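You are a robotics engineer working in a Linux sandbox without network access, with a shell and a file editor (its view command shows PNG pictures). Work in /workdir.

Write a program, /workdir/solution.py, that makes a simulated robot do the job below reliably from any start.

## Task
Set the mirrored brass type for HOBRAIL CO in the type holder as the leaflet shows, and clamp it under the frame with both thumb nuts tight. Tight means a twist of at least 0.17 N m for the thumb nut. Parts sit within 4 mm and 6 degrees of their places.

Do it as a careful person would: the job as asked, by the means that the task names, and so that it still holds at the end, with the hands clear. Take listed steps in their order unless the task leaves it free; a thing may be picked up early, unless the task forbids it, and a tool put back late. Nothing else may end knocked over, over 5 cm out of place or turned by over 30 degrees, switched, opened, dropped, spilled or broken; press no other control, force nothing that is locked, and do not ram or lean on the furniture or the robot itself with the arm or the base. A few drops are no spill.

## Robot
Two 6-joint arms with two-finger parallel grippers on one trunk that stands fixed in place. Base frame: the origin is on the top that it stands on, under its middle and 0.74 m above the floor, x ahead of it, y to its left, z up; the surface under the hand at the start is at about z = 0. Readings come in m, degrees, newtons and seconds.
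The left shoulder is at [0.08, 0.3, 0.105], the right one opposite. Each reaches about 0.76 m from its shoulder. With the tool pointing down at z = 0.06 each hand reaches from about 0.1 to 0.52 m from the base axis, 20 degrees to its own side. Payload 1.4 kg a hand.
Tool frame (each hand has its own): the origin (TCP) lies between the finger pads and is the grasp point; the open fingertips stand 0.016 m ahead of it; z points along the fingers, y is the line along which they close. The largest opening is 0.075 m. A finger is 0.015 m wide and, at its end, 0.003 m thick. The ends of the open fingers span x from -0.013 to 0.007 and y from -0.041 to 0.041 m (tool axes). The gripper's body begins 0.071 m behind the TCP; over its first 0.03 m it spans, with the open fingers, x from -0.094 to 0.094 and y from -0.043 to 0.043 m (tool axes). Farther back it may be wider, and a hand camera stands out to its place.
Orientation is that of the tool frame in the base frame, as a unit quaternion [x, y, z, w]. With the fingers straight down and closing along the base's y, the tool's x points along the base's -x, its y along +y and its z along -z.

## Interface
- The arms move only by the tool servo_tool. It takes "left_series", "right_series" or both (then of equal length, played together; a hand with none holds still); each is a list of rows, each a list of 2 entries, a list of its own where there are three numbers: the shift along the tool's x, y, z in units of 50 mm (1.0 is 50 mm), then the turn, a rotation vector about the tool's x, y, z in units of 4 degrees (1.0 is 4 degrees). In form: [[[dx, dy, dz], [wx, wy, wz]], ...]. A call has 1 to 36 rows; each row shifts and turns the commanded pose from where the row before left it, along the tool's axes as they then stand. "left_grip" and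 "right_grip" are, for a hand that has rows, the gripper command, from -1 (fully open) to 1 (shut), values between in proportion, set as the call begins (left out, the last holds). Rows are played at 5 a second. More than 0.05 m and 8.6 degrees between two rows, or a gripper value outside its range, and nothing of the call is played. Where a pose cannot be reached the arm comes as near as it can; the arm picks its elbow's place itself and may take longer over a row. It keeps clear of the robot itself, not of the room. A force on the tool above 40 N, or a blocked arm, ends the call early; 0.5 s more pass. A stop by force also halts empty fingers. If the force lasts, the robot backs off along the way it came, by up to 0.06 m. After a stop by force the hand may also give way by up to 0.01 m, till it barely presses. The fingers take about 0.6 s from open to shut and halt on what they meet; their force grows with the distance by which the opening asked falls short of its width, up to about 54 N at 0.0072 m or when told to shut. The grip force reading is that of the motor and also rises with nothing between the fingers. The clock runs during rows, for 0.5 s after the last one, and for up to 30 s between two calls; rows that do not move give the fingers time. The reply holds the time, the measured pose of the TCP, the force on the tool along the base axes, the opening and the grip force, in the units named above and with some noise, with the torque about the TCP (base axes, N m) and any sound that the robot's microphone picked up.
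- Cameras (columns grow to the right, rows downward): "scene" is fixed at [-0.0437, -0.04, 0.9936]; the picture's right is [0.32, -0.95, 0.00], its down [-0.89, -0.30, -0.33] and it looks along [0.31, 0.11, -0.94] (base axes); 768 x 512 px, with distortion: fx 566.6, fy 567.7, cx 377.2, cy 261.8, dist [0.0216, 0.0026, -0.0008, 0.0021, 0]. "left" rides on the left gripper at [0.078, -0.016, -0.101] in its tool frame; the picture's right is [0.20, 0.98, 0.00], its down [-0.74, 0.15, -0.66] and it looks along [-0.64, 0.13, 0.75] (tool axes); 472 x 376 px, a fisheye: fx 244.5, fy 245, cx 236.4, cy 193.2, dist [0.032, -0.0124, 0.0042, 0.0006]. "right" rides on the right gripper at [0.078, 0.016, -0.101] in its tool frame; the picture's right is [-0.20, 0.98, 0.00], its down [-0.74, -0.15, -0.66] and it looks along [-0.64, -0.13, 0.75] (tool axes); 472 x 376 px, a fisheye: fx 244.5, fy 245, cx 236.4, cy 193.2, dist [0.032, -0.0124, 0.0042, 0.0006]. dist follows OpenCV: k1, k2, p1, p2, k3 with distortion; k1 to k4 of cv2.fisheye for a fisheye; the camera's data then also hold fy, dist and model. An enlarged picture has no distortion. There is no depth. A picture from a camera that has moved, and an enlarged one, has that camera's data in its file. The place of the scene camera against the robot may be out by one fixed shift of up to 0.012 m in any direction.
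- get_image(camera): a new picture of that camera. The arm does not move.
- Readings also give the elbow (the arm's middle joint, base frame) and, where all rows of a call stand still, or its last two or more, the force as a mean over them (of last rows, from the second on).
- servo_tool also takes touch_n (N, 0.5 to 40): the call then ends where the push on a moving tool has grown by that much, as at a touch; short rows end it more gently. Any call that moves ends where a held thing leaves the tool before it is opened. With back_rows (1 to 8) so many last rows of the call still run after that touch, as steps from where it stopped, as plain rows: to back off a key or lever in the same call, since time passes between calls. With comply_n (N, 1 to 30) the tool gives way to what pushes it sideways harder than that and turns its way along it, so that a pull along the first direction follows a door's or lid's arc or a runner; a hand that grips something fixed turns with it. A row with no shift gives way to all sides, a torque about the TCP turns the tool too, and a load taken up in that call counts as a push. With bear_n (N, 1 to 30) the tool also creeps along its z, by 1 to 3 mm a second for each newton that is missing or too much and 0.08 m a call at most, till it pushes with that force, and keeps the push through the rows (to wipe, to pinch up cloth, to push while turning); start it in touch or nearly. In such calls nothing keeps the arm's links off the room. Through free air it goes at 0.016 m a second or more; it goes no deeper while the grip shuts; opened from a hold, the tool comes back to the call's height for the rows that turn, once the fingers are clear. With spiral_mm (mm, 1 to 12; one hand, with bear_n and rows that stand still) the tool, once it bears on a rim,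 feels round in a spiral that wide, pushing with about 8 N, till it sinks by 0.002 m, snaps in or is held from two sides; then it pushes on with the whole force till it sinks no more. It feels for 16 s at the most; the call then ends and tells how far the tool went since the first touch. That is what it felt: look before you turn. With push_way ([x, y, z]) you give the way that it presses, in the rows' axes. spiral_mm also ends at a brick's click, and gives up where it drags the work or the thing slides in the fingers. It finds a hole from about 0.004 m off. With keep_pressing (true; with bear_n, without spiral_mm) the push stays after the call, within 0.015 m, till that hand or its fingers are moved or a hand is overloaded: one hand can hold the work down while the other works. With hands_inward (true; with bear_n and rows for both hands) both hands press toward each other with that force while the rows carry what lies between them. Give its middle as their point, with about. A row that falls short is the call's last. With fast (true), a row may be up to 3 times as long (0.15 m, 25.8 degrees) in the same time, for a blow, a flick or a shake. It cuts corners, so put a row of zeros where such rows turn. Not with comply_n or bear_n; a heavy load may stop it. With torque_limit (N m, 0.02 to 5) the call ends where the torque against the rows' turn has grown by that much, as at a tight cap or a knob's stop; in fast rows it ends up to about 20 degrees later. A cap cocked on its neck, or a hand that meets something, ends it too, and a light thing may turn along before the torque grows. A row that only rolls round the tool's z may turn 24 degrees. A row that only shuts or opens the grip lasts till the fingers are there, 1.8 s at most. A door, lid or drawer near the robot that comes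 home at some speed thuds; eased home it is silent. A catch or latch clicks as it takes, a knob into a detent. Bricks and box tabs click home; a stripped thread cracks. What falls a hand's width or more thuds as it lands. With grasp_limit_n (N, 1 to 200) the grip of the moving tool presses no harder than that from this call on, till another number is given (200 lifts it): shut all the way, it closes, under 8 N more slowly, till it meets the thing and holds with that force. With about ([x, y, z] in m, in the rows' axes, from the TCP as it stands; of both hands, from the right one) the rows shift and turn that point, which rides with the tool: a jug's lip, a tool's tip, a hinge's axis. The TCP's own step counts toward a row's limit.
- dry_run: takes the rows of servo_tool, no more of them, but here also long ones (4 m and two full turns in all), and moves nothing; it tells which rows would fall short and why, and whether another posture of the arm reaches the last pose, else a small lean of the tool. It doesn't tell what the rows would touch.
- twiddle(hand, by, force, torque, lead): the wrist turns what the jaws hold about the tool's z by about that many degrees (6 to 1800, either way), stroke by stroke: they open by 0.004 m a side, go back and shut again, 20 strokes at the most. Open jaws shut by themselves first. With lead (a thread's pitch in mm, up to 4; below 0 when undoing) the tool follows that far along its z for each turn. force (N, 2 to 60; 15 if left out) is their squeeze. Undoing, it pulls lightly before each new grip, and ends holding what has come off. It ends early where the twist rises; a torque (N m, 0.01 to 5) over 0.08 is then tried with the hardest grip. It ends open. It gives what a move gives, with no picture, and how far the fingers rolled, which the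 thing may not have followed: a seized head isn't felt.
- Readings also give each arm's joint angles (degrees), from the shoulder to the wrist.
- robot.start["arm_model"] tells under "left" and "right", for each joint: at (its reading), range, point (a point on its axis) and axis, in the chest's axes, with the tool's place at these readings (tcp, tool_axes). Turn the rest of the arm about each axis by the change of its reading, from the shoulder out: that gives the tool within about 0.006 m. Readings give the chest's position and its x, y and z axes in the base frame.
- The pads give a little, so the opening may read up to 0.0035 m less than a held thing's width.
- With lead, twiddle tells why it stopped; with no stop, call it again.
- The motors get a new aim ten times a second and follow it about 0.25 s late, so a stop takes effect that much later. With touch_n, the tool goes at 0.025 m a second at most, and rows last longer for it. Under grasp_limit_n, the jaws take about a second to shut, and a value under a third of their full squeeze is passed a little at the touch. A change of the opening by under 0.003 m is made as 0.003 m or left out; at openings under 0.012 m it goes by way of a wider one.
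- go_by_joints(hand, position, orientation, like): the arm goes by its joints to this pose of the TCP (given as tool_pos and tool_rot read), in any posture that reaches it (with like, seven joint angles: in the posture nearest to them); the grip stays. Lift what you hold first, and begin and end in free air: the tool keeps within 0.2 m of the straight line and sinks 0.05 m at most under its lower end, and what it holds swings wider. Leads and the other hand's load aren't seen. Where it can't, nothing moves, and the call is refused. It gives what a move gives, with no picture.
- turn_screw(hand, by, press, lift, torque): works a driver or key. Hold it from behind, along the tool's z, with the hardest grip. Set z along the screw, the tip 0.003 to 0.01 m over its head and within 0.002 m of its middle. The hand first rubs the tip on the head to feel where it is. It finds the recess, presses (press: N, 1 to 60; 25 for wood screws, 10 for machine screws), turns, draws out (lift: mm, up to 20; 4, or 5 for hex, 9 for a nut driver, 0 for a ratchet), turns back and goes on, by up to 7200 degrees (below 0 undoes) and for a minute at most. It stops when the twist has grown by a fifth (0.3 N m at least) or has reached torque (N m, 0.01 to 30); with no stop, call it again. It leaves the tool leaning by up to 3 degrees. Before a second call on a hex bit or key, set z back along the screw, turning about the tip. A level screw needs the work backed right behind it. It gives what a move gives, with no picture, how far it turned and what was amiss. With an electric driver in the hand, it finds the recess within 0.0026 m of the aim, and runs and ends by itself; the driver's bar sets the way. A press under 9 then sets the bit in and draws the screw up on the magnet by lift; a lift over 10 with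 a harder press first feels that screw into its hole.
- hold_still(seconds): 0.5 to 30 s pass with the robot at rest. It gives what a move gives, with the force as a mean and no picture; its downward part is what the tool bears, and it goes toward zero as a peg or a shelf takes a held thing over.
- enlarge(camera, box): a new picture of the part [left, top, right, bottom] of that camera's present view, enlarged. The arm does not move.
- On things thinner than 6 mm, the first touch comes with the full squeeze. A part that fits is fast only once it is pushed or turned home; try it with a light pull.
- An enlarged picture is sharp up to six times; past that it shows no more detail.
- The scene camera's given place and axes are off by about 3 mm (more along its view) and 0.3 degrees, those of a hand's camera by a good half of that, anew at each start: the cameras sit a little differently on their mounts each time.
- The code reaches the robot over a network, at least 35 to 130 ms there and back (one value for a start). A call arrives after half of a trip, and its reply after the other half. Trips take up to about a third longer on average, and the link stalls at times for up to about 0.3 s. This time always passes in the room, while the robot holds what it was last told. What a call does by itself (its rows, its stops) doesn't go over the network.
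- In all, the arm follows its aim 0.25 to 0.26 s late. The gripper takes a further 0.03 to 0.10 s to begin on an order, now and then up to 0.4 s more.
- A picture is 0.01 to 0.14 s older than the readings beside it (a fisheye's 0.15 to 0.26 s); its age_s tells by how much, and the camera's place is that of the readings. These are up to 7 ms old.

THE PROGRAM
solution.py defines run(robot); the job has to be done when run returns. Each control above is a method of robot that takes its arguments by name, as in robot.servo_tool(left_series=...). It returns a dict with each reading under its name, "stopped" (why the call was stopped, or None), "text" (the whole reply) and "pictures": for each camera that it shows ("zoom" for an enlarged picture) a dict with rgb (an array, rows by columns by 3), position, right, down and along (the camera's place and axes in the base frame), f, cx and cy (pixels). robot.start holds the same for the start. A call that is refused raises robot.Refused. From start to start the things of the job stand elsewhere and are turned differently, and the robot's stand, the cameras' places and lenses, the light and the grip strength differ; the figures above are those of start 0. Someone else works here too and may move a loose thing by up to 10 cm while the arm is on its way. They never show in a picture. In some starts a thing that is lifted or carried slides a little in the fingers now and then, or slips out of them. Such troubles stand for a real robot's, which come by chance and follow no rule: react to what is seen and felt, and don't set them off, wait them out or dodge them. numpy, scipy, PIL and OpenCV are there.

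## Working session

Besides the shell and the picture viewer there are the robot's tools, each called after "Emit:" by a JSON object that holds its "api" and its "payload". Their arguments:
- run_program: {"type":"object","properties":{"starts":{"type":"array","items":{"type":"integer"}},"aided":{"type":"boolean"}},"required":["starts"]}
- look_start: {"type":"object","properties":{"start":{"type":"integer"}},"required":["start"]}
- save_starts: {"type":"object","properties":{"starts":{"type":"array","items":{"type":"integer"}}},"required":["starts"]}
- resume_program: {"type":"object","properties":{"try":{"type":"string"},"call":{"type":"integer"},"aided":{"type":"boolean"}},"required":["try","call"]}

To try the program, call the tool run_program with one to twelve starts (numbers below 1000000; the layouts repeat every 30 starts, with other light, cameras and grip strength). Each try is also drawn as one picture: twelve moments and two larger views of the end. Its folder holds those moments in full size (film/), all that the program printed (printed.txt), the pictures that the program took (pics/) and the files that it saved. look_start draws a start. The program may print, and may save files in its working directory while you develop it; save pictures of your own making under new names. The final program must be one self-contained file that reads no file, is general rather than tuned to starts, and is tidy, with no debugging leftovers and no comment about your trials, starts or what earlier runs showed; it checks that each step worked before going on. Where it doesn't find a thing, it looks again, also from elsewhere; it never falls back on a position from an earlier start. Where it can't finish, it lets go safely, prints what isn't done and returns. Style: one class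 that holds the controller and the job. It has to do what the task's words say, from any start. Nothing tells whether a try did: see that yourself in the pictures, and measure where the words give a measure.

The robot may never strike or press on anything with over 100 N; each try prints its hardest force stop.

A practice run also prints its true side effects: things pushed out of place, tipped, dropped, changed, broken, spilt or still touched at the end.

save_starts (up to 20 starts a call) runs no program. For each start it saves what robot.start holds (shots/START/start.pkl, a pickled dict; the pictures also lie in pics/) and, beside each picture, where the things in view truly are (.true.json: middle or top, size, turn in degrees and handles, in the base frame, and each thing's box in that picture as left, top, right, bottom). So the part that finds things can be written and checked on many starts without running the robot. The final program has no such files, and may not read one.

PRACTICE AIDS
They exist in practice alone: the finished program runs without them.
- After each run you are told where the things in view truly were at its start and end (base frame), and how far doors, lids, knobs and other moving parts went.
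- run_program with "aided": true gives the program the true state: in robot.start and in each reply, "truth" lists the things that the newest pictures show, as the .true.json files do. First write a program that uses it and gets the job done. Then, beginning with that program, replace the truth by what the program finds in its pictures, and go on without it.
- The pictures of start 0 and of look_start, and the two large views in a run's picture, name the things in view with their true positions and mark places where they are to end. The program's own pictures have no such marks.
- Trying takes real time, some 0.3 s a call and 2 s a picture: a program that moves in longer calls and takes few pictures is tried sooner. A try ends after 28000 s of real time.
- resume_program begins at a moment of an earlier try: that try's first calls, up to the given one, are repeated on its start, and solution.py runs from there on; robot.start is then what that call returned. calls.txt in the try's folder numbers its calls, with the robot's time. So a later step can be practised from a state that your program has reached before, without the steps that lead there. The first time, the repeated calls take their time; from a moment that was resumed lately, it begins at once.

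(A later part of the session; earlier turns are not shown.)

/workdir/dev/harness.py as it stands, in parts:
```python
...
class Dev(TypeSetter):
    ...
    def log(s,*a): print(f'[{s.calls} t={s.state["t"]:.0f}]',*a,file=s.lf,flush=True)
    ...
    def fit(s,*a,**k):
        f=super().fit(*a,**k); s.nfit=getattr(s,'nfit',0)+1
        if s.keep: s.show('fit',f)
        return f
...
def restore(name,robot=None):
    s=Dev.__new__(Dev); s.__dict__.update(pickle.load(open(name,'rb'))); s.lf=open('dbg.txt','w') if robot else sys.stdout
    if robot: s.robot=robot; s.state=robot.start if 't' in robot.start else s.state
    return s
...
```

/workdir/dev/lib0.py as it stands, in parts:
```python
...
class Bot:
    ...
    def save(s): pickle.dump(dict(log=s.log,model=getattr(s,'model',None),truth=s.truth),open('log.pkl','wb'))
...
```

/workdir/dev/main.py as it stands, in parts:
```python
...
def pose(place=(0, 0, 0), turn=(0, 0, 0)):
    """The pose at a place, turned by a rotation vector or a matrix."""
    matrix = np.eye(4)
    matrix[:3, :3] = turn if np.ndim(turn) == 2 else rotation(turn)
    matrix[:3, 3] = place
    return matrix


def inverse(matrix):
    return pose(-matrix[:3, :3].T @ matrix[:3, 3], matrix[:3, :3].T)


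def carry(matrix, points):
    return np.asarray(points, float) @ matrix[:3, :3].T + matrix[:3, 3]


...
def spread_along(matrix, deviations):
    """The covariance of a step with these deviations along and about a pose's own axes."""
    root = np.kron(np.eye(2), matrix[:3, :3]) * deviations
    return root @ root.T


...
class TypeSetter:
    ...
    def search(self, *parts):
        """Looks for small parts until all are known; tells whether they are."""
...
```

View /tmp/a.jpg

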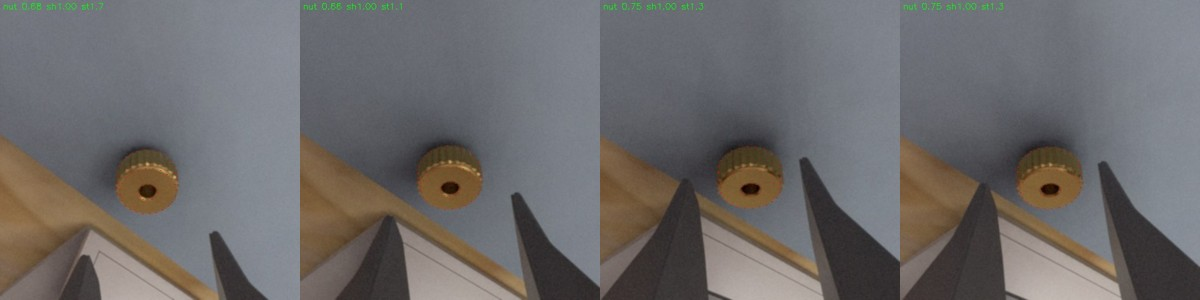

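```bash
cd /workdir && cat src/c_vision.py
```

```text
    # ---- Pictures ----

    @staticmethod
    def camera_pose(picture):
        return pose(np.array(picture["position"]) * 1000, orthonormal([picture[key] for key in ("right", "down", "along")]))

    def frame_box(self, camera, points):
        """The part of a camera's view that holds the points, or None if they are out of sight."""
        lens = self.scene.lens if camera == "scene" else self.arms[camera].lens
        eye = self.camera_pose(lens) if camera == "scene" else self.tool(camera) @ self.arms[camera].mount
        local = carry(inverse(eye), points)
        radius = np.linalg.norm(local[:, :2], axis=1) + 1e-9
        angle = np.arctan2(radius, local[:, 2])
        reach = np.tan(np.minimum(angle, 1.4)) if camera == "scene" else angle * (1 + lens["dist"][0] * angle ** 2)
        pixels = local[:, :2] * (reach / radius * lens["f"])[:, None] + [lens["cx"], lens["cy"]]
        size = np.array(lens["rgb"].shape[1::-1])
        low, high = np.clip(pixels.min(0), 0, size), np.clip(pixels.max(0), 0, size)
        if (high - low).min() < 4:
            return None
        half = np.minimum(np.maximum((high - low) / 2, size / 12), 135 if camera != "scene" else size / 2)
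        middle = np.clip((low + high) / 2, half, size - half)
        return np.r_[middle - half, middle + half].clip(0).tolist()

    def shoot(self, camera, points):
        """An enlarged picture of the points, with the camera's corrected pose."""
        box = self.frame_box(camera, points)
        picture = box and self.call("enlarge", camera=camera, box=box)["pictures"].get("zoom")
        if picture is None:
            return None
        view = Record(camera=camera, image=cv2.GaussianBlur(np.log(picture["rgb"].astype(np.float32) + 25), (0, 0), 0.6),
                      focal=picture["f"], centre=np.array([picture["cx"], picture["cy"]]), given=self.camera_pose(picture))
        self.register(view)
        return view

    def register(self, view):
        """Works out, from the present calibration, where a picture was taken and what blocks its view."""
        if view.camera == "scene":
            view.pose = pose([0, 0, self.scene.errors[0]]) @ view.given
            view.device, view.pivot, view.basis, view.hulls = self.scene, view.pose[:3, 3], np.eye(6)[:, 2:3], []
            view.jitter = np.diag([0.1, 0.1, 0.1, 0.05, 0.05, 0.01]) ** 2
            view.blockers = [planes for hand in HANDS for planes in self.limbs(hand, self.joints(hand))]
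            return
        hand = view.camera
        arm, tool = self.arms[hand], self.tool(hand)
        view.pose = tool @ pose(arm.mount_error) @ inverse(self.reading(hand)) @ view.given
        view.device, view.pivot, view.basis = arm, tool[:3, 3], self.corrected(hand, self.joints(hand))[1]
        view.jitter = np.diag([1.8, 1.8, 1.3, 0.4, 0.4, 0.4]) ** 2
        view.hulls = [carry(tool, hull) for hull in hand_hulls(self.opening(hand))]
        view.blockers = [solid(hull) - [0, 0, 0, 0.5] for hull in view.hulls]

    @staticmethod
    def project(view, points):
        """The pixels of points, and which of them lie in the picture."""
        local = (points - view.pose[:3, 3]) @ view.pose[:3, :3]
        pixels = local[..., :2] / np.maximum(local[..., 2:], 1) * view.focal + view.centre
        inside = (local[..., 2] > 20) & (pixels > 2).all(-1) & (pixels < np.array(view.image.shape[1::-1]) - 3).all(-1)
        return pixels, inside

    @staticmethod
    def sample(view, pixels):
        return cv2.remap(view.image, pixels.astype(np.float32), None, cv2.INTER_LINEAR, borderMode=cv2.BORDER_REPLICATE)

    @staticmethod
    def facing(shape, eye):
        """Which of a shape's edge points show from an eye given in its own frame."""
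        sight = eye - shape.points
        across = abs((sight * shape.normals).sum(-1)) <= 0.13 * np.linalg.norm(sight[..., :2], axis=-1)
        return across & ~hidden(shape.points, eye, shape.solids)

    def obstacles(self, *but):
        """The solids of all parts but the given ones."""
        return [planes for part in self.parts if all(part is not other for other in but)
                and (where := self.whereabouts(part)) is not None for planes in placed(part.shape.solids, where)]

    def assembly(self, part):
        """A part's shape, for the holder with all that is set in it, and the parts that make it up."""
        members = [other for other in self.parts if other.seat is not None and part is self.holder]
        return joined(part.shape, [(other.shape, other.seat) for other in members]), [part] + members

    def whereabouts(self, part):
        for hand, arm in self.arms.items():
            if arm.load is part:
                return self.tool(hand) @ inverse(arm.grasp)
        return part.pose if part.seat is None else self.holder.pose @ part.seat

    # ---- Model fitting ----

    def edge_profiles(self, view, shape, where, shown, reach):
        """Looks for edges across each model edge: their offsets, strengths and change with the pose."""
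        points = carry(where, shape.points[shown])
        pixels, inside = self.project(view, points)
        run = self.project(view, points + shape.runs[shown] @ where[:3, :3].T)[0] - pixels
        length = np.linalg.norm(run, axis=1, keepdims=True) + 1e-6
        along = run / length
        across = along @ [[0, 1], [-1, 0]]
        grid = (pixels[:, None, None] + across[:, None, None] * np.arange(-reach - 2, reach + 3)[:, None]
                + (along * length.clip(2, 20))[:, None, None] * np.linspace(-0.4, 0.4, 5)[:, None, None])
        profile = self.sample(view, grid.reshape(len(points), -1, 2)).reshape(len(points), 5, -1, 3).mean(1)
        slope = np.sqrt(((profile[:, 2:] - profile[:, :-2]) ** 2).mean(2))
        before, here, after = slope[:, :-2], slope[:, 1:-1], slope[:, 2:]
        offsets = np.arange(-reach, reach + 1) + np.clip((before - after) / np.minimum(before - 2 * here + after, -1e-6) / 2, -0.5, 0.5)
        strengths = ((here > before) & (here >= after) & inside[:, None]) * here ** 2 / (here ** 2 + shape.faint ** 2)
        depth = np.maximum((points - view.pose[:3, 3]) @ view.pose[:3, 2], 1)[:, None]
        pull = np.c_[across * view.focal, -(across * (pixels - view.centre)).sum(1)] / depth @ view.pose[:3, :3].T
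        return offsets, strengths, np.c_[pull, np.radians(np.cross(points - where[:3, 3], pull))]

    def fit(self, view, shape, guess, spread, occluders, start=None):
        """Fits a shape's pose to the picture's edges, given a guess with a covariance; None if it is out of sight."""
        where = guess if start is None else start
        prior, eye = np.linalg.inv(spread), view.pose[:3, 3]

        def showing():
            points = carry(where, shape.points)
            shown = self.facing(shape, carry(inverse(where), eye))
            total = shown.sum()
            shown &= self.project(view, points)[1]
            shown[shown] = ~hidden(points[shown], eye, occluders)
            return shown, shown.sum() / total

        shown, share = showing()
        if shown.sum() < 16:
            return None
        jacobian = self.edge_profiles(view, shape, where, shown, 1)[2]
        scale = np.sqrt((jacobian[:, :3] ** 2).sum(1).mean())
        search = spread if start is None else np.linalg.inv(prior + jacobian.T @ jacobian / len(jacobian) * 4 / scale ** 2)
        blur = min(14, np.sqrt(np.einsum("ij,jk,ik", jacobian, search, jacobian) / len(jacobian)) / 1.5)
        while blur > 1:
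            reach = int(blur * 5) + 3
            _, strengths, jacobian = self.edge_profiles(view, shape, where, shown, reach)
            reward = (0.7 * np.minimum(gaussian_filter1d(strengths, blur) * blur * 2.5, 1)
                      + 0.3 * gaussian_filter1d(maximum_filter1d(strengths, int(blur) + 1), blur / 2))
            reward[:, [0, -1]] = reward.mean()
            step, moved = np.zeros(6), difference(where, guess)
            for _ in range(5):
                trials = step + self.random.standard_normal((700, 6)) @ np.linalg.cholesky(search).T
                trials[0] = step
                cells = np.clip(np.rint(trials @ jacobian.T).astype(int) + reach, 0, 2 * reach)
                merit = 400 * reward[np.arange(len(reward)), cells].mean(1) - (((trials + moved) @ prior) * (trials + moved)).sum(1)
                best = trials[np.argsort(-merit)[:30]]
                step, search = best[:8].mean(0), 0.7 * np.cov(best.T) + 0.3 * search
            where = nudged(where, step)
            search = np.linalg.inv(prior + jacobian.T @ jacobian / len(jacobian) * 9 / blur ** 2)
            blur /= 2.4
        shown, share = showing()
        if shown.sum() < 16:
            return None
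        for width in np.array([2, 1.6, 1.3, 1.1, 1, 1, 1]) * max(0.8, scale / 4):
            offsets, strengths, jacobian = self.edge_profiles(view, shape, where, shown, int(3 * width) + 1)
            weights = strengths * np.exp(-0.5 * (offsets / width) ** 2)
            total = weights.sum(1)
            trust = total / (total + 0.15)
            gain = min(1, 60 / len(total)) / max(0.8, scale / 4) ** 2
            information = prior + gain * (jacobian.T * trust) @ jacobian
            pull = gain * (jacobian.T * trust) @ ((weights * offsets).sum(1) / (total + 1e-9))
            where = nudged(where, np.linalg.solve(information, pull - prior @ difference(where, guess)))
        moved = difference(where, guess)
        return Record(shape=shape, pose=where, guess=guess, spread=np.linalg.inv(information), prior=spread, share=share,
                      score=np.minimum(weights.max(1) * 1.2, 1).mean(), strain=np.sqrt(moved @ prior @ moved), shown=shown, view=view)

    def best_fit(self, view, shape, guess, spread, occluders, starts=()):
        """The best of fits from the given starts and, while none is convincing, from random ones."""
        best, root = None, np.linalg.cholesky(spread)
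        for attempt, start in enumerate([*starts, None] + [nudged(guess, root @ self.random.normal(0, 1.2, 6)) for _ in range(7)]):
            if best is not None and best.score > 0.9 - 0.02 * attempt and attempt >= len(starts):
                break
            found = self.fit(view, shape, guess, spread, occluders, start)
            if found and (best is None or found.score - 0.003 * found.strain ** 2 > best.score - 0.003 * best.strain ** 2):
                best = found
        return best

    def view_spread(self, view, where, place, turn, askew=False):
        """How far a lying part may seem to be from its guess: by its own freedom and by the camera's errors."""
        move = lever(where[:3, 3] - view.pivot)
        camera = view.basis @ view.device.spread @ view.basis.T + view.jitter
        return move @ camera @ move.T + np.diag([place, place, 0.4, 0.15, 0.15, turn] + askew * np.array([1, 1, 4, 6, 6, 2])) ** 2

    def absorb(self, found):
        """Learns the camera's errors from a fit, and returns the part's pose as it then appears."""
        view, device = found.view, found.view.device
        gain = -device.spread @ (lever(found.guess[:3, 3] - view.pivot) @ view.basis).T @ np.linalg.inv(found.prior)
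        device.errors = device.errors + gain @ difference(found.pose, found.guess)
        device.spread = device.spread - gain @ (found.prior - found.spread) @ gain.T
        relative = inverse(view.pose) @ found.pose
        self.register(view)
        return view.pose @ relative

    def glyph_match(self, view, shape, where, occluders):
        """How well the block's top shows its letter, from -1 to 1."""
        points = carry(where, shape.glyph.points)
        pixels, shown = self.project(view, points)
        shown &= ~hidden(points, view.pose[:3, 3], occluders)
        if shown.mean() < 0.5:
            return 0.0
        return np.nan_to_num(np.corrcoef(self.sample(view, pixels[None, shown])[0].mean(1), shape.glyph.ink[shown])[0, 1])

    # ---- Search on a plane ----

    def edge_maps(self, view, centre, radius, cell):
        """Edge strength in eight directions, on a grid in the level plane through centre."""
        half = int(radius / cell)
        steps = np.arange(-2 * half, 2 * half + 1) * cell / 2
        points = np.dstack([*np.meshgrid(steps, steps), np.zeros((len(steps),) * 2)]) + centre
        pixels, inside = self.project(view, points)
        image = cv2.GaussianBlur(self.sample(view, pixels), (0, 0), 0.8)
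        dx, dy = (cv2.Sobel(image, cv2.CV_32F, i, 1 - i, scale=0.25) for i in (1, 0))
        power, cos, sin = (dx * dx + dy * dy).mean(2) + 1e-9, (dx * dx - dy * dy).mean(2), 2 * (dx * dy).mean(2)
        ridge = (power / cv2.dilate(power, np.ones((3, 3)))) ** 2
        strength = inside * ridge * power / (power + 0.06 ** 2)
        layers = []
        for angle in np.arange(8) * np.pi / 4:
            match = np.maximum(0, (cos * float(np.cos(angle)) + sin * float(np.sin(angle))) / power) ** 2
            layers.append(cv2.GaussianBlur(cv2.dilate(strength * match, np.ones((3, 3))), (0, 0), 1.0)[::2, ::2])
        return Record(layers=np.array(layers), points=points[::2, ::2], origin=points[0, 0], cell=cell, eye=view.pose[:3, 3])

    @staticmethod
    def cast(maps, points):
        """The cells of the edge maps in which points appear."""
        rays = points - maps.eye
        scale = (maps.origin[2] - maps.eye[2]) / np.minimum(rays[..., 2:], -5)
        return (maps.eye + rays * scale - maps.origin)[..., :2] / maps.cell

    def blank(self, maps, corners, margin):
        """Wipes the edges of a known thing from the maps."""
        mask = np.zeros(maps.layers.shape[1:], np.uint8)
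        hull = cv2.convexHull(np.int32(self.cast(maps, corners).clip(-2e4, 2e4)))
        cv2.polylines(cv2.fillConvexPoly(mask, hull, 1), [hull], True, 1, int(2 * margin / maps.cell) + 1)
        maps.layers[:, mask > 0] = 0

    def sweep(self, maps, shape, guess, yaws, radius, peaks=1):
        """Scores a part turned by each yaw and shifted about a guess; returns (score, pose) pairs, best first."""
        stride = max(1, len(shape.points) // 170)
        shape = Record(points=shape.points[::stride], runs=shape.runs[::stride], normals=shape.normals[::stride],
                       solids=shape.solids, corners=shape.corners)
        middle = carry(guess, shape.corners).mean(0)
        lying = np.array([pose(middle, [0, 0, yaw]) @ pose(-middle) @ guess for yaw in yaws])
        turns, places = lying[:, :3, :3], lying[:, None, :3, 3]
        shown = self.facing(shape, (maps.eye - places) @ turns)
        cells, ends = (self.cast(maps, points @ turns.transpose(0, 2, 1) + places)
                       for points in (shape.points, shape.points + shape.runs))
        runs = ends - cells
        weights = (np.linalg.norm(runs, axis=-1).clip(0, 4 / maps.cell) * shown).astype(np.float32)
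        bins = np.rint(np.arctan2(runs[..., 1], runs[..., 0]) * 8 / np.pi + 4).astype(int) % 8
        span = int(radius / maps.cell)
        windows = sliding_window_view(maps.layers, (2 * span + 1,) * 2, axis=(1, 2))
        cells = np.rint(cells).astype(int) - span
        shown &= ((cells >= 0) & (cells < windows.shape[1])).all(-1)
        results = []
        for i, use in enumerate(shown):
            scores = np.tensordot(weights[i, use], windows[bins[i, use], cells[i, use, 1], cells[i, use, 0]], 1)
            for _ in range(peaks):
                row, column = np.unravel_index(scores.argmax(), scores.shape)
                offset = np.array([column - span, row - span, 0]) * maps.cell
                results.append((scores[row, column] / weights[i].sum(), pose(offset) @ lying[i]))
                scores[max(0, row - 20):row + 21, max(0, column - 20):column + 21] = 0
        return sorted(results, key=lambda result: -result[0])

    def locate(self, view, part, guess, place, turn):
        """Finds a lying part near a guess that is good to place (mm) and turn (degrees); None if it is not there."""
        shape, members = self.assembly(part)
        spread = self.view_spread(view, guess, place, turn, part.askew)
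        size = np.ptp(shape.corners[:, 0]) / 2
        cell = 1.0 if size < 30 else 2.0
        radius, swing = 2.5 * np.sqrt(spread[0, 0] + spread[1, 1]), 2.5 * np.sqrt(spread[5, 5])
        count = int(swing * size / cell / 100)
        maps = self.edge_maps(view, guess[:3, 3] + [0, 0, shape.plane], radius + size + 45, cell)
        starts = self.sweep(maps, shape, guess, np.linspace(-swing, swing, 2 * count + 3) * (count > 0), radius)
        return self.best_fit(view, shape, guess, spread, view.blockers + self.obstacles(*members), [None, starts[0][1], starts[1][1]])

    # ---- Calibration ----

    def calibrate_mount(self, hand):
        """Finds where the camera sits against the open fingertips."""
        arm, pads = self.arms[hand], pad_shape(self.opening(hand))
        tool = self.tool(hand)
        view = self.shoot(hand, carry(tool, box_corners((-16, -46, 0), (12, 46, 22))))
        found = self.fit(view, pads, tool, spread_along(tool, [2, 2, 2, 0.01, 0.01, 0.01]), [])
        if found is None or found.score < 0.7:
            return False
        arm.mount_error = arm.mount_error - (inverse(tool) @ found.pose)[:3, 3]
        return True
```

```bash
cd /workdir/runs/068_start66 && python3 -c "
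from PIL import Image
ims=[Image.open(f'v{n}.jpg') for n in (303,309,400)]
print([i.size for i in ims])
out=[]
for i,(cx,cy) in zip(ims,((.49,.6),(.5,.59),(.5,.59))):
    w,h=i.size; r=w*0.22
    out.append(i.crop((int(cx*w-r),int(cy*h-r),int(cx*w+r),int(cy*h+r))).resize((400,400),Image.LANCZOS))
W=Image.new('RGB',(1200,400))
for k,i in enumerate(out): W.paste(i,(400*k,0))
W.save('/tmp/a.jpg',quality=92)"; grep -E "locate right" dbg.txt | awk '{print}' | sed -E 's/array\(//g; s/ +/ /g' | awk -F'[][ ]' '$2<680' | tail -22 | cut -c1-130
```

```text
[(472, 472), (472, 472), (472, 472)]
[58 t=123] 29 locate right holder sc 0.81 sh 0.79 st 2.3 [ 4.9 -3.1 1. -0.1 -0.1 -0.1] err [ 3.67 -1.31] yaw -0.2 tz 0.03 tilt 0
[60 t=129] 30 locate right frame sc 0.76 sh 0.98 st 3.3 [-7.2 3.7 1.1 -0. 0. 0. ] err [-8.3 3.8] yaw 0.1 tz 0.024 tilt 0
[61 t=129] 31 locate right holder sc 0.77 sh 0.80 st 2.5 [-5.1 0.7 -1.3 -0.3 -0.3 -0.2] err [-6.35 2.44] yaw -0.3 tz 0.03 tilt 0
[112 t=233] 32 locate right H sc 0.91 sh 1.00 st 0.9 [ 1.1 0.7 1.8 -0.2 -0.2 -0.3] err [-2.26 -0.74] yaw -0.4 tz 0.024 tilt 0
[114 t=235] 33 locate right H sc 0.89 sh 1.00 st 0.8 [-0.4 0.1 0.6 -0.2 -0.2 -0.1] err [-3.15 -0.44] yaw -0.4 tz 0.024 tilt 0
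[116 t=237] 34 locate right H sc 0.85 sh 1.00 st 0.9 [ 0.3 -0.8 0.9 -0.3 -0.1 -0.1] err [-2.75 -1.25] yaw -0.6 tz 0.024 tilt 0
[118 t=238] 35 locate right H sc 0.85 sh 1.00 st 0.8 [ 0.1 -0.4 0.5 -0.3 -0.2 -0.3] err [-2.74 -1.44] yaw -0.8 tz 0.024 tilt 0
[191 t=348] 71 locate right B sc 0.94 sh 1.00 st 1.0 [ 0.1 2.7 -0.6 -0.1 0.4 0.7] err [-4.62 3.14] yaw 0.1 tz 0.024 tilt 0
[193 t=349] 72 locate right B sc 0.96 sh 1.00 st 0.7 [ 0.2 0.1 -0.3 -0.2 0.2 -0.1] err [-4.01 3.18] yaw -0.0 tz 0.024 tilt 0
[195 t=351] 73 locate right B sc 0.95 sh 1.00 st 0.8 [ 0. -0.6 0. -0.3 0.2 -0.2] err [-3.9 2.6] yaw -0.2 tz 0.024 tilt 0
[197 t=352] 74 locate right B sc 0.88 sh 1.00 st 1.6 [ 0. -0.4 -0.4 -0.6 0.3 -0.5] err [-3.78 2.38] yaw -0.7 tz 0.024 tilt 0
[199 t=353] 75 locate right B sc 0.90 sh 1.00 st 1.3 [-0.1 -0.1 -0.1 -0.5 0.2 -0.1] err [-3.74 2.5 ] yaw -0.8 tz 0.024 tilt 0
[384 t=612] 158 locate right I sc 0.89 sh 1.00 st 1.6 [ 4.5 -0.1 -1.7 -0.1 -0.2 -0.5] err [ 1.37 -2.26] yaw -1.5 tz 0.024 tilt 0
[386 t=614] 159 locate right I sc 0.90 sh 1.00 st 0.9 [ 0. -0.4 -1.3 -0.1 0. 0.2] err [ 1.22 -2.54] yaw -1.2 tz 0.024 tilt 0
[388 t=615] 160 locate right I sc 0.87 sh 1.00 st 0.7 [-0. 0.6 -0.9 0.1 -0. -0.1] err [ 1.23 -1.94] yaw -1.3 tz 0.024 tilt 0
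[419 t=664] 176 locate right L sc 0.95 sh 1.00 st 0.7 [ 0.3 -0.3 0.9 -0.1 -0. -0.3] err [-2.4 -0.66] yaw -0.8 tz 0.024 tilt 0
[421 t=666] 177 locate right L sc 0.94 sh 1.00 st 0.8 [-0.4 0.3 1.1 -0.1 -0. 0.1] err [-2.78 -0.31] yaw -0.7 tz 0.024 tilt 0
[423 t=668] 178 locate right L sc 0.91 sh 1.00 st 0.9 [-0.5 0.7 1. -0. -0.2 0.2] err [-3.26 0.39] yaw -0.5 tz 0.024 tilt 0
[523 t=820] 223 locate right C sc 0.81 sh 1.00 st 1.2 [ 2.8 1.4 1.2 -0.1 -0.1 -0.6] err [-1.05 -1.27] yaw -1.0 tz 0.024 tilt 0
[525 t=822] 224 locate right C sc 0.87 sh 1.00 st 1.0 [-0.2 -0.4 1.4 -0.1 0. 0.3] err [-1.42 -1.7 ] yaw -0.7 tz 0.024 tilt 0
[527 t=824] 225 locate right C sc 0.89 sh 1.00 st 1.4 [-0.3 -0.5 1.9 0.2 0.1 0. ] err [-1.71 -2.17] yaw -0.7 tz 0.024 tilt 0
[529 t=825] 226 locate right C sc 0.89 sh 1.00 st 1.3 [-0.1 0.5 1.6 0.3 0.1 -0. ] err [-1.81 -1.71] yaw -0.7 tz 0.024 tilt 0
```

View /tmp/a.jpg

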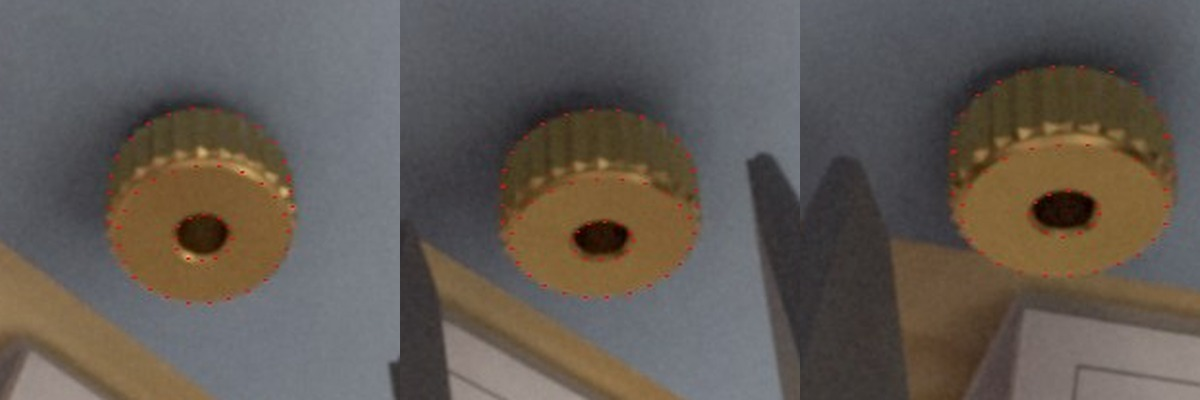

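```bash
cd /workdir && ls dev | tr '\n' ' '; sed -n 120,200p dev/harness.py; ls runs/068_start66/snap*.pkl | tr '\n' ' '
```

```text
__pycache__ a.png b.png ba.py ba2.py ba3.py bench.py blk.py blocks.pkl boards.py build.sh drop.py drop2.py drop3.py ed.py err2_11.pkl err2_3.pkl err2_4.pkl err_11.pkl err_3.pkl err_4.pkl ev.sh fit1.py fit2.py fit3.py fit4.py fit5.py fit6.py fit7.py fit8.py fit_11.pkl fit_3.pkl fit_4.pkl frac.txt full.py geo0.py harness.py issues.sh last_good.py lib0.py main.py o.png one.py s.png seed.txt sheet.py sheet0.png sheet1.png show.sh snaps.txt sp.pkl spot_009_start0.png spot_009_start14.png src_bak1 src_bak2 src_bak3 src_bak4 src_bak5 src_bak6 src_rough stud.py sum.sh t.png t_col.py t_e.py t_faint.py t_k.py t_nut.py t_nutside.py t_one.py t_p.py t_p2.py t_perch.py t_pole.py t_r.py t_rest.py t_sp.py t_sp2.py t_spot.py t_stroke.py t_tiles.py t_veil.py t_veil2.py v1.py vis.py wig.py         d={a:b for a,b in s.__dict__.items() if a not in('robot','lf','last')}; d['state']={a:b for a,b in s.state.items() if a!='pictures'}; d.update(k); pickle.dump(d,open(name,'wb'))
def restore(name,robot=None):
    s=Dev.__new__(Dev); s.__dict__.update(pickle.load(open(name,'rb'))); s.lf=open('dbg.txt','w') if robot else sys.stdout
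    if robot: s.robot=robot; s.state=robot.start if 't' in robot.start else s.state
    return s
def from_truth(s):
    off=s.holder.pose[:2,3]-np.array([t for t in s.truth if 'holder' in t['name']][0]['centre'][:2])*1000
    pool=list(s.truth0)
    for p in s.blocks+s.nuts:
        c=[t for t in pool if t['name']==NAMES[p.shape.name]]
        if c: pool.remove(c[0]); p.pose=pose([*(np.array(c[0]['centre'][:2])*1000+off),12],[0,0,c[0]['yaw']])
def refresh(s):
    """Gives an old snapshot the present shapes."""
    s.shapes={l:block_shape(l) for l in WIDTHS}; s.shapes.update(nut=nut_shape(),holder=holder_shape(),frame=frame_shape())
    for p in s.parts:
        p.shape=s.shapes[p.shape.name]
        for k,v in vars(s.make_part('nut')).items():
            if not hasattr(p,k): setattr(p,k,v)
    for a in s.arms.values():
        a.holder_seen=getattr(a,'holder_seen',None); a.misses=getattr(a,'misses',[])
        a.twists=np.zeros((6,4,4)); a.twists[:,:3,:3],a.twists[:,:3,3]=np.cross(np.eye(3),a.axes[:,None]),np.cross(a.points,a.axes)
    s.rests=[carry(s.frame_home,box_corners((x-5,-30,-8),(x+5,30,0))) for x in (-82,82)]; s.walls=s.surroundings()+[solid(r) for r in s.rests]; s.phantoms=getattr(s,'phantoms',[]); s.vain_searches=getattr(s,'vain_searches',0)
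    for h,a in s.arms.items(): a.haven=getattr(a,'haven',s.parking(h,0))
    return s
def tn(s,name='nut'):
    H=[t for t in s.truth if 'holder' in t['name']]
    if not H: return 'no holder'
    Hp=pose([*np.array(H[0]['centre'][:2])*1000,12],[0,0,H[0]['yaw']%180])
    return [(carry(inverse(Hp),np.array(t['centre'])*1000-[0,0,7.5]).round(1).tolist(),t['yaw'],t['tilt']) for t in s.truth if t['name']==NAMES[name] and t['centre'][2]>.03]
def brief(s,h):
    t=s.last.get('text','').split('\n')
    return [l[:400] for l in t if not any(l.startswith(k) for k in('left_','right_','chest','t:'))],s.state[h+'_force'],s.state[h+'_wrist_torque'],s.joints(h),s.opening(h)
def _rake(s,p):
    s.log('RAKE',p.shape.name,p.pose[:3,3].round()); r=TypeSetter.rake(s,p); s.log('RAKE done',r); return r
Dev.rake=_rake
runs/068_start66/snap1054.pkl runs/068_start66/snap108.pkl runs/068_start66/snap144.pkl runs/068_start66/snap187.pkl runs/068_start66/snap250.pkl runs/068_start66/snap321.pkl runs/068_start66/snap3284.pkl runs/068_start66/snap379.pkl runs/068_start66/snap416.pkl runs/068_start66/snap4322.pkl runs/068_start66/snap474.pkl runs/068_start66/snap519.pkl runs/068_start66/snap572.pkl runs/068_start66/snap622.pkl runs/068_start66/snap677.pkl runs/068_start66/snap936.pkl 
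```

```bash
cd /workdir && cat > dev/t_depth.py <<'E'
import sys; sys.path.insert(0,'/workdir/dev')
from harness import *
def load(d,n):
    r=pickle.load(open(f'{d}/v{n:03d}.pkl','rb'))
    v=Record(**r['view']); im=cv2.imdecode(r['png'],1).astype(np.float32); v.image=np.log(im+24.5+.5)
    return r,v,Record(**r['fit'])
if __name__=='__main__':
    d=sys.argv[1]; s=restore(f'{d}/{sys.argv[2]}')
    for n in map(int,sys.argv[3:]):
        r,v,f=load(d,n); s.state=r['state']
        sh=s.shapes[f.shape.name]
        eye=v.pose[:3,3]; mid=carry(f.pose,[0,0,10]); ray=(mid-eye); dist=np.linalg.norm(ray); ray/=dist
        out=[]
        for k in (-8,-4,0,4,8,12,16,20):
            g=pose(ray*k)@f.pose
            sp=np.zeros((6,6)); sp[:3,:3]=np.eye(3)*1.0-0.999*np.outer(ray,ray); sp[3:,3:]=np.diag([1,1,.1])
            ff=s.fit(v,sh,g,sp,v.blockers); out.append(f'{k}:{ff.score:.2f}')
        toolp=pose(v.pivot); 
        print(n,f'sc {f.score:.2f} dist {dist:.0f} ray',ray.round(2),' '.join(out),'nut-tcp',(f.pose[:3,3]-v.pivot).round(1),'prior sd along',np.sqrt(ray@f.prior[:3,:3]@ray).round(1))
E
python3 dev/t_depth.py runs/068_start66 snap677.pkl 303 304 305 306 309 397 398 400
```

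```text
303 sc 0.68 dist 172 ray [ 0.4   0.48 -0.78] -8:0.64 -4:0.60 0:0.66 4:0.56 8:0.52 12:0.44 16:0.41 20:0.37 nut-tcp [  1.3   0.4 -62.8] prior sd along 3.0
304 sc 0.66 dist 159 ray [ 0.44  0.52 -0.73] -8:0.61 -4:0.60 0:0.65 4:0.54 8:0.49 12:0.39 16:0.38 20:0.35 nut-tcp [  3.2   0.9 -44.9] prior sd along 2.2
305 sc 0.71 dist 147 ray [ 0.47  0.57 -0.68] -8:0.59 -4:0.67 0:0.71 4:0.62 8:0.52 12:0.46 16:0.43 20:0.31 nut-tcp [  2.4   0.3 -27.6] prior sd along 2.3
306 sc 0.75 dist 143 ray [ 0.48  0.58 -0.66] -8:0.55 -4:0.69 0:0.72 4:0.64 8:0.54 12:0.43 16:0.40 20:0.36 nut-tcp [ -0.    0.3 -23.8] prior sd along 2.3
309 sc 0.75 dist 145 ray [ 0.47  0.57 -0.67] -8:0.56 -4:0.68 0:0.72 4:0.70 8:0.57 12:0.47 16:0.41 20:0.41 nut-tcp [ -0.4   0.7 -26.1] prior sd along 2.2
397 sc 0.75 dist 171 ray [ 0.61  0.29 -0.74] -8:0.62 -4:0.67 0:0.74 4:0.69 8:0.59 12:0.45 16:0.44 20:0.40 nut-tcp [  9.7   2.1 -54.2] prior sd along 15.4
398 sc 0.75 dist 162 ray [ 0.61  0.29 -0.74] -8:0.63 -4:0.66 0:0.74 4:0.62 8:0.45 12:0.46 16:0.41 20:0.40 nut-tcp [  2.4  -3.  -50.9] prior sd along 3.6
400 sc 0.79 dist 144 ray [ 0.67  0.33 -0.66] -8:0.60 -4:0.67 0:0.79 4:0.68 8:0.61 12:0.47 16:0.40 20:0.39 nut-tcp [  2.6   0.2 -23.8] prior sd along 2.6
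```

```bash
cd /workdir && grep -hE "mount" runs/068_start*/dbg.txt | sed -E 's/ +/ /g' | cut -c1-90; grep -E "load True" runs/068_start66/dbg.txt | sed -E 's/ +/ /g' | head -24 | cut -c1-100
```

```text
[23 t=51] mount left True [-1.42 -0.82 3.07]
[46 t=94] mount right True [2.17 2.87 1.95]
[730 t=1173] STOP servo_tool stopped in row 19 (left hand): the torque grew by the amount 
[858 t=1462] STOP servo_tool stopped in row 7 (left hand): the torque grew by the amount a
[17 t=28] mount left True [-0.55 0.07 2.22]
[41 t=84] mount right True [1.99 0.41 1.76]
[817 t=1324] STOP servo_tool stopped in row 21 (right hand): the torque grew by the amount
[914 t=1579] STOP servo_tool stopped in row 29 (left hand): the torque grew by the amount 
[17 t=28] mount left True [ 2.87 -0.21 -1.53]
[38 t=73] mount right True [-0.7 2.84 2.62]
[706 t=1237] STOP servo_tool stopped in row 20 (right hand): the torque grew by the amount
[793 t=1482] STOP servo_tool stopped in row 29 (left hand): the torque grew by the amount 
[20 t=38] mount left True [ 2.68 -0.33 0.34]
[40 t=78] mount right True [3.38 0.35 2.08]
[716 t=1148] STOP servo_tool stopped in row 24 (right hand): the torque grew by the amount
[825 t=1403] STOP servo_tool stopped in row 6 (right hand): the torque grew by the amount 
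[20 t=43] mount left True [3.26 0.14 0.28]
[45 t=98] mount right True [ 1.81 -1.43 -3.29]
[866 t=1391] mount left True [3.27 0. 0.35]
[893 t=1468] mount right True [ 1.73 -1.29 -2.44]
[1034 t=1815] STOP servo_tool stopped in row 30 (left hand): the torque grew by the amount
[3226 t=6226] mount left True [3.06 0.09 0.42]
[3253 t=6306] mount right True [ 0.86 -0.7 0.39]
[4220 t=8499] mount left True [3.48 0.15 0.48]
[4273 t=8631] mount right True [-4.12 0.01 6.68]
[19 t=41] mount left True [ 4.61 -1.51 -1.57]
[40 t=92] mount right True [2.56 1.78 0.74]
[697 t=1094] STOP servo_tool stopped in row 29 (left hand): the torque grew by the amount 
[796 t=1348] STOP servo_tool stopped in row 16 (left hand): the torque grew by the amount 
[21 t=45] mount left True [0.98 3.32 0.58]
[45 t=94] mount right True [ 3.37 0.06 -2.11]
[691 t=1100] STOP servo_tool stopped in row 29 (left hand): the torque grew by the amount 
[833 t=1400] STOP servo_tool stopped in row 6 (left hand): the torque grew by the amount a
[20 t=41] mount left True [1.37 0.38 3.55]
[41 t=92] mount right False [0. 0. 0.]
[893 t=1486] STOP servo_tool stopped in row 8 (right hand): the torque grew by the amount 
[997 t=1743] STOP servo_tool stopped in row 31 (left hand): the torque grew by the amount 
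[122 t=243] load True w 17.8 F 25.8 in tool [ 5.22 -1.32 31.84] [ 0.24 14.97 0.14]
[124 t=248] load True w 17.8 F 25.7 in tool [ 4.56 0.19 30.93] [ 0.41 14.62 0.24]
[159 t=300] load True w 18.0 F 31.8 in tool [ 4.45 0.15 31.19] [ 0.23 14.21 -0.08]
[161 t=305] load True w 18.0 F 32.0 in tool [ 4.08 0.02 31.14] [ 0.39 14.04 -0.11]
[203 t=358] load True w 17.7 F 25.8 in tool [-2.84 -2.31 31.43] [-0.18 0.05 -0.04]
[205 t=362] load True w 17.7 F 26.2 in tool [-2.52 -1.02 31.13] [-0.36 0.21 -0.01]
[226 t=397] load True w 18.0 F 26.3 in tool [-4.09 0.45 31.95] [-0. 0. 0.14]
[228 t=402] load True w 18.0 F 25.9 in tool [-4.56 0.58 34.05] [ 0.35 -0.93 0.23]
[269 t=452] load True w 17.6 F 32.0 in tool [12.36 0.31 30.93] [-0.18 25.4 0. ]
[271 t=457] load True w 17.6 F 31.9 in tool [12.3 0.6 32.31] [-0.09 22.39 -0.21]
[295 t=486] load True w 18.0 F 26.6 in tool [-2.01 0.5 32.06] [ 0.24 0.23 -0.17]
[297 t=491] load True w 18.0 F 26.0 in tool [-2.03 0.24 31.95] [ 0.47 0.09 -0.19]
[354 t=562] load True w 18.1 F 26.3 in tool [-0.58 0.51 31.55] [-0.21 -0.16 -0.18]
[357 t=571] load True w 18.1 F 26.2 in tool [-1.57 0.76 31.58] [-0.27 -0.24 -0.11]
[392 t=620] load True w 17.6 F 26.4 in tool [ 8.28 0.16 29.7 ] [-0.02 14.26 0.27]
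[394 t=625] load True w 17.6 F 26.0 in tool [ 8.3 0.39 29.32] [-0.27 14.03 0.08]
[427 t=672] load True w 17.7 F 25.6 in tool [-3.83 -1.21 32.57] [ 0.14 0.74 -0.66]
[429 t=675] load True w 17.7 F 25.8 in tool [-3.62 -1.07 31.8 ] [ 0.21 0.56 -1.14]
[448 t=707] load True w 18.0 F 25.7 in tool [-4.71 0.15 29.19] [0.41 0.28 0.02]
[450 t=713] load True w 18.0 F 25.8 in tool [-4.23 0.59 28.64] [ 0.68 -0.5 0.14]
[495 t=777] load True w 18.0 F 26.0 in tool [-3.79 0.88 31.82] [-0.03 0.01 -0.1 ]
[497 t=781] load True w 18.0 F 25.8 in tool [-3.69 0.53 31.36] [-0.25 -0.67 0.13]
[533 t=830] load True w 17.8 F 26.2 in tool [-2.67 -0.87 30.13] [ 0.23 -0.17 -0.13]
[535 t=834] load True w 17.8 F 26.1 in tool [-0.99 -1.41 30.83] [ 0.24 3.37 -0.02]
```

```bash
cd /workdir && for r in 66 76; do grep -E "fit right pads" runs/068_start$r/dbg.txt | cut -c1-120; done; cat > /tmp/m.py <<'E'
import re,sys
from PIL import Image
ims=[]
for r in (66,76):
    for l in open(f'/workdir/runs/068_start{r}/dbg.txt'):
        m=re.search(r'\] (\d+) fit right pads',l)
        if m: ims.append(Image.open(f'/workdir/runs/068_start{r}/v{int(m.group(1)):03d}.jpg'))
print([i.size for i in ims])
ims=[ims[0],ims[3],ims[4]]
W=Image.new('RGB',(sum(i.width for i in ims),max(i.height for i in ims)));x=0
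for i in ims: W.paste(i,(x,0)); x+=i.width
W.save('/tmp/a.jpg',quality=92)
E
python3 /tmp/m.py
```

```text
[45 t=98] 21 fit right pads sc 0.75 sh 1.00 st 2.0 [ 1.8  1.5 -3.3  0.   0.  -0. ] 
[893 t=1468] 324 fit right pads sc 0.76 sh 1.00 st 0.4 [-0.1 -0.1  0.9 -0.   0.   0. ] 
[3253 t=6306] 474 fit right pads sc 0.72 sh 1.00 st 1.5 [-0.9 -0.6  2.8 -0.   0.   0. ] 
[4273 t=8631] 583 fit right pads sc 1.00 sh 1.00 st 4.0 [-5.  -0.7  6.3 -0.   0.   0. ] 
[41 t=92] 18 fit right pads sc 0.48 sh 1.00 st 3.8 [-1.6  1.  -7.3  0.   0.  -0. ] 
[(472, 472), (472, 472), (472, 472), (472, 472), (472, 472)]
```

View /tmp/a.jpg

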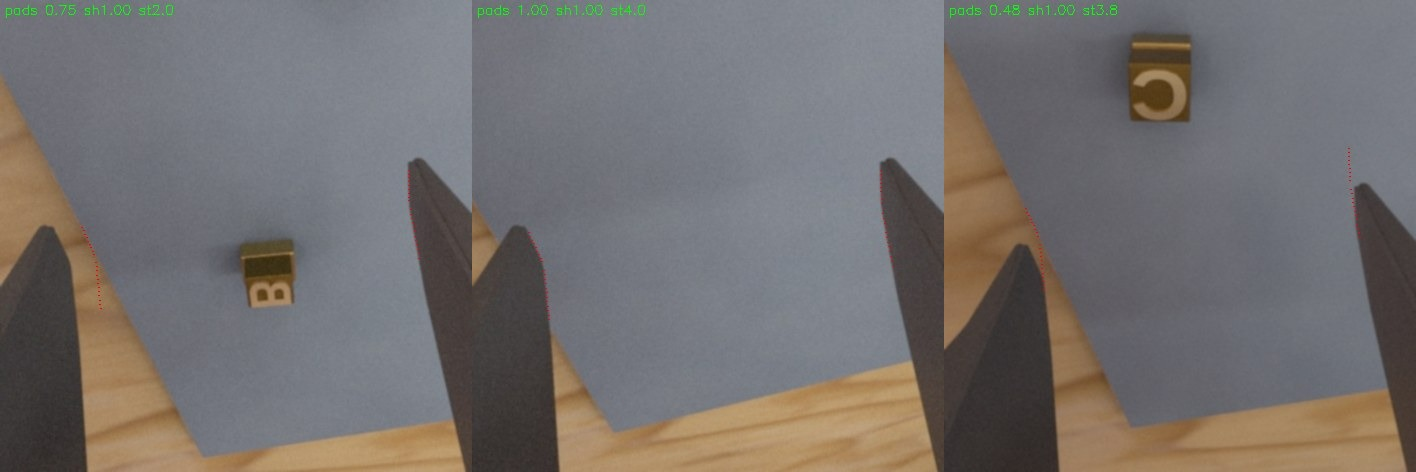

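```bash
cd /workdir && cat > dev/t_mount.py <<'E'
import sys,glob,re; sys.path.insert(0,'/workdir/dev')
from t_depth import *
s=restore('runs/068_start66/snap677.pkl')
rows=[]
for d in sorted(glob.glob('runs/0[3-9]*_start*')):
    if not os.path.exists(d+'/dbg.txt'): continue
    seen=set()
    for l in open(d+'/dbg.txt'):
        m=re.search(r'\] (\d+) fit (left|right) pads',l)
        if not m or m.group(2) in seen or not os.path.exists(f'{d}/v{int(m.group(1)):03d}.pkl'): continue
        seen.add(m.group(2))
        r,v,f=load(d,int(m.group(1))); tool=f.guess
        ray=carry(tool,TIP)-v.pose[:3,3]; ray/=np.linalg.norm(ray)
        sp=spread_along(tool,[3,2,4,.01,.01,.01])
        fits=[s.fit(v,f.shape,tool,sp,[],pose(ray*k)@tool) for k in (-9,-6,-3,0,3,6,9)]+[s.fit(v,f.shape,tool,sp,[])]
        b=max(fits,key=lambda x:x.score-0.003*x.strain**2)
        e0,e1=-(inverse(tool)@f.pose)[:3,3],-(inverse(tool)@b.pose)[:3,3]
        rows.append(np.r_[f.score,b.score,e1,np.linalg.norm(e0-e1)])
        if f.score<.93 or b.score<.93 or np.linalg.norm(e0-e1)>1.2: print(d,m.group(2),f'{f.score:.2f}',e0.round(1),f'-> {b.score:.2f}',e1.round(1),sum(x.score>b.score-.03 for x in fits))
rows=np.array(rows); print(len(rows),'mean',rows.mean(0),'sd',rows.std(0)); print(np.cov(rows[:,2:5].T))
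E
python3 dev/t_mount.py
```

```text
Traceback (most recent call last):
  File "/workdir/dev/t_mount.py", line 15, in <module>
    fits=[s.fit(v,f.shape,tool,sp,[],pose(ray*k)@tool) for k in (-9,-6,-3,0,3,6,9)]+[s.fit(v,f.shape,tool,sp,[])]
          ~~~~~^^^^^^^^^^^^^^^^^^^^^^^^^^^^^^^^^^^^^^^
  File "/workdir/dev/harness.py", line 67, in fit
    f=super().fit(*a,**k); s.nfit=getattr(s,'nfit',0)+1
  File "/workdir/dev/main.py", line 689, in fit
    jacobian = self.edge_profiles(view, shape, where, shown, 1)[2]
               ~~~~~~~~~~~~~~~~~~^^^^^^^^^^^^^^^^^^^^^^^^^^^^^^
  File "/workdir/dev/main.py", line 668, in edge_profiles
    strengths = ((here > before) & (here >= after) & inside[:, None]) * here ** 2 / (here ** 2 + shape.faint ** 2)
                                                                                                 ^^^^^^^^^^^
AttributeError: 'types.SimpleNamespace' object has no attribute 'faint'
```

```bash
cd /workdir && sed -i 's/r,v,f=load(d,int(m.group(1))); tool=f.guess/r,v,f=load(d,int(m.group(1))); tool=f.guess; f.shape.faint=.05/' dev/t_mount.py && python3 dev/t_mount.py
```

```text
runs/036_start5 right 0.99 [0.6 0.6 3.4] -> 0.93 [0.8 0.6 3.5] 6
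runs/045_start10 left 0.90 [ 0.4  0.1 -0.1] -> 0.87 [ 0.4  0.1 -0.1] 5
runs/047_start10 left 0.91 [ 0.3 -0.3 -0.3] -> 0.91 [ 0.5 -0.3 -0.3] 7
runs/050_start31 right 0.94 [2.3 2.2 1.7] -> 0.93 [2.2 2.3 1.6] 3
runs/063_start64 right 0.69 [-3.3  0.9 -2.2] -> 1.00 [1.8 0.7 3.9] 2
runs/063_start76 right 0.53 [-1.1 -0.7 -6.6] -> 1.00 [ 5.2 -0.6 -0.4] 5
runs/068_start66 right 0.75 [ 1.8 -1.4 -3.3] -> 1.00 [-4.2  0.4  6.5] 3
runs/068_start76 right 0.48 [-1.7 -1.  -7.3] -> 1.00 [ 5.4 -0.8 -0.4] 4
136 mean [0.98 0.99 1.14 0.34 1.47 0.33] sd [0.07 0.02 1.81 1.35 1.72 1.63]
[[ 3.3  -0.44 -1.6 ]
 [-0.44  1.84 -0.05]
 [-1.6  -0.05  2.97]]
```

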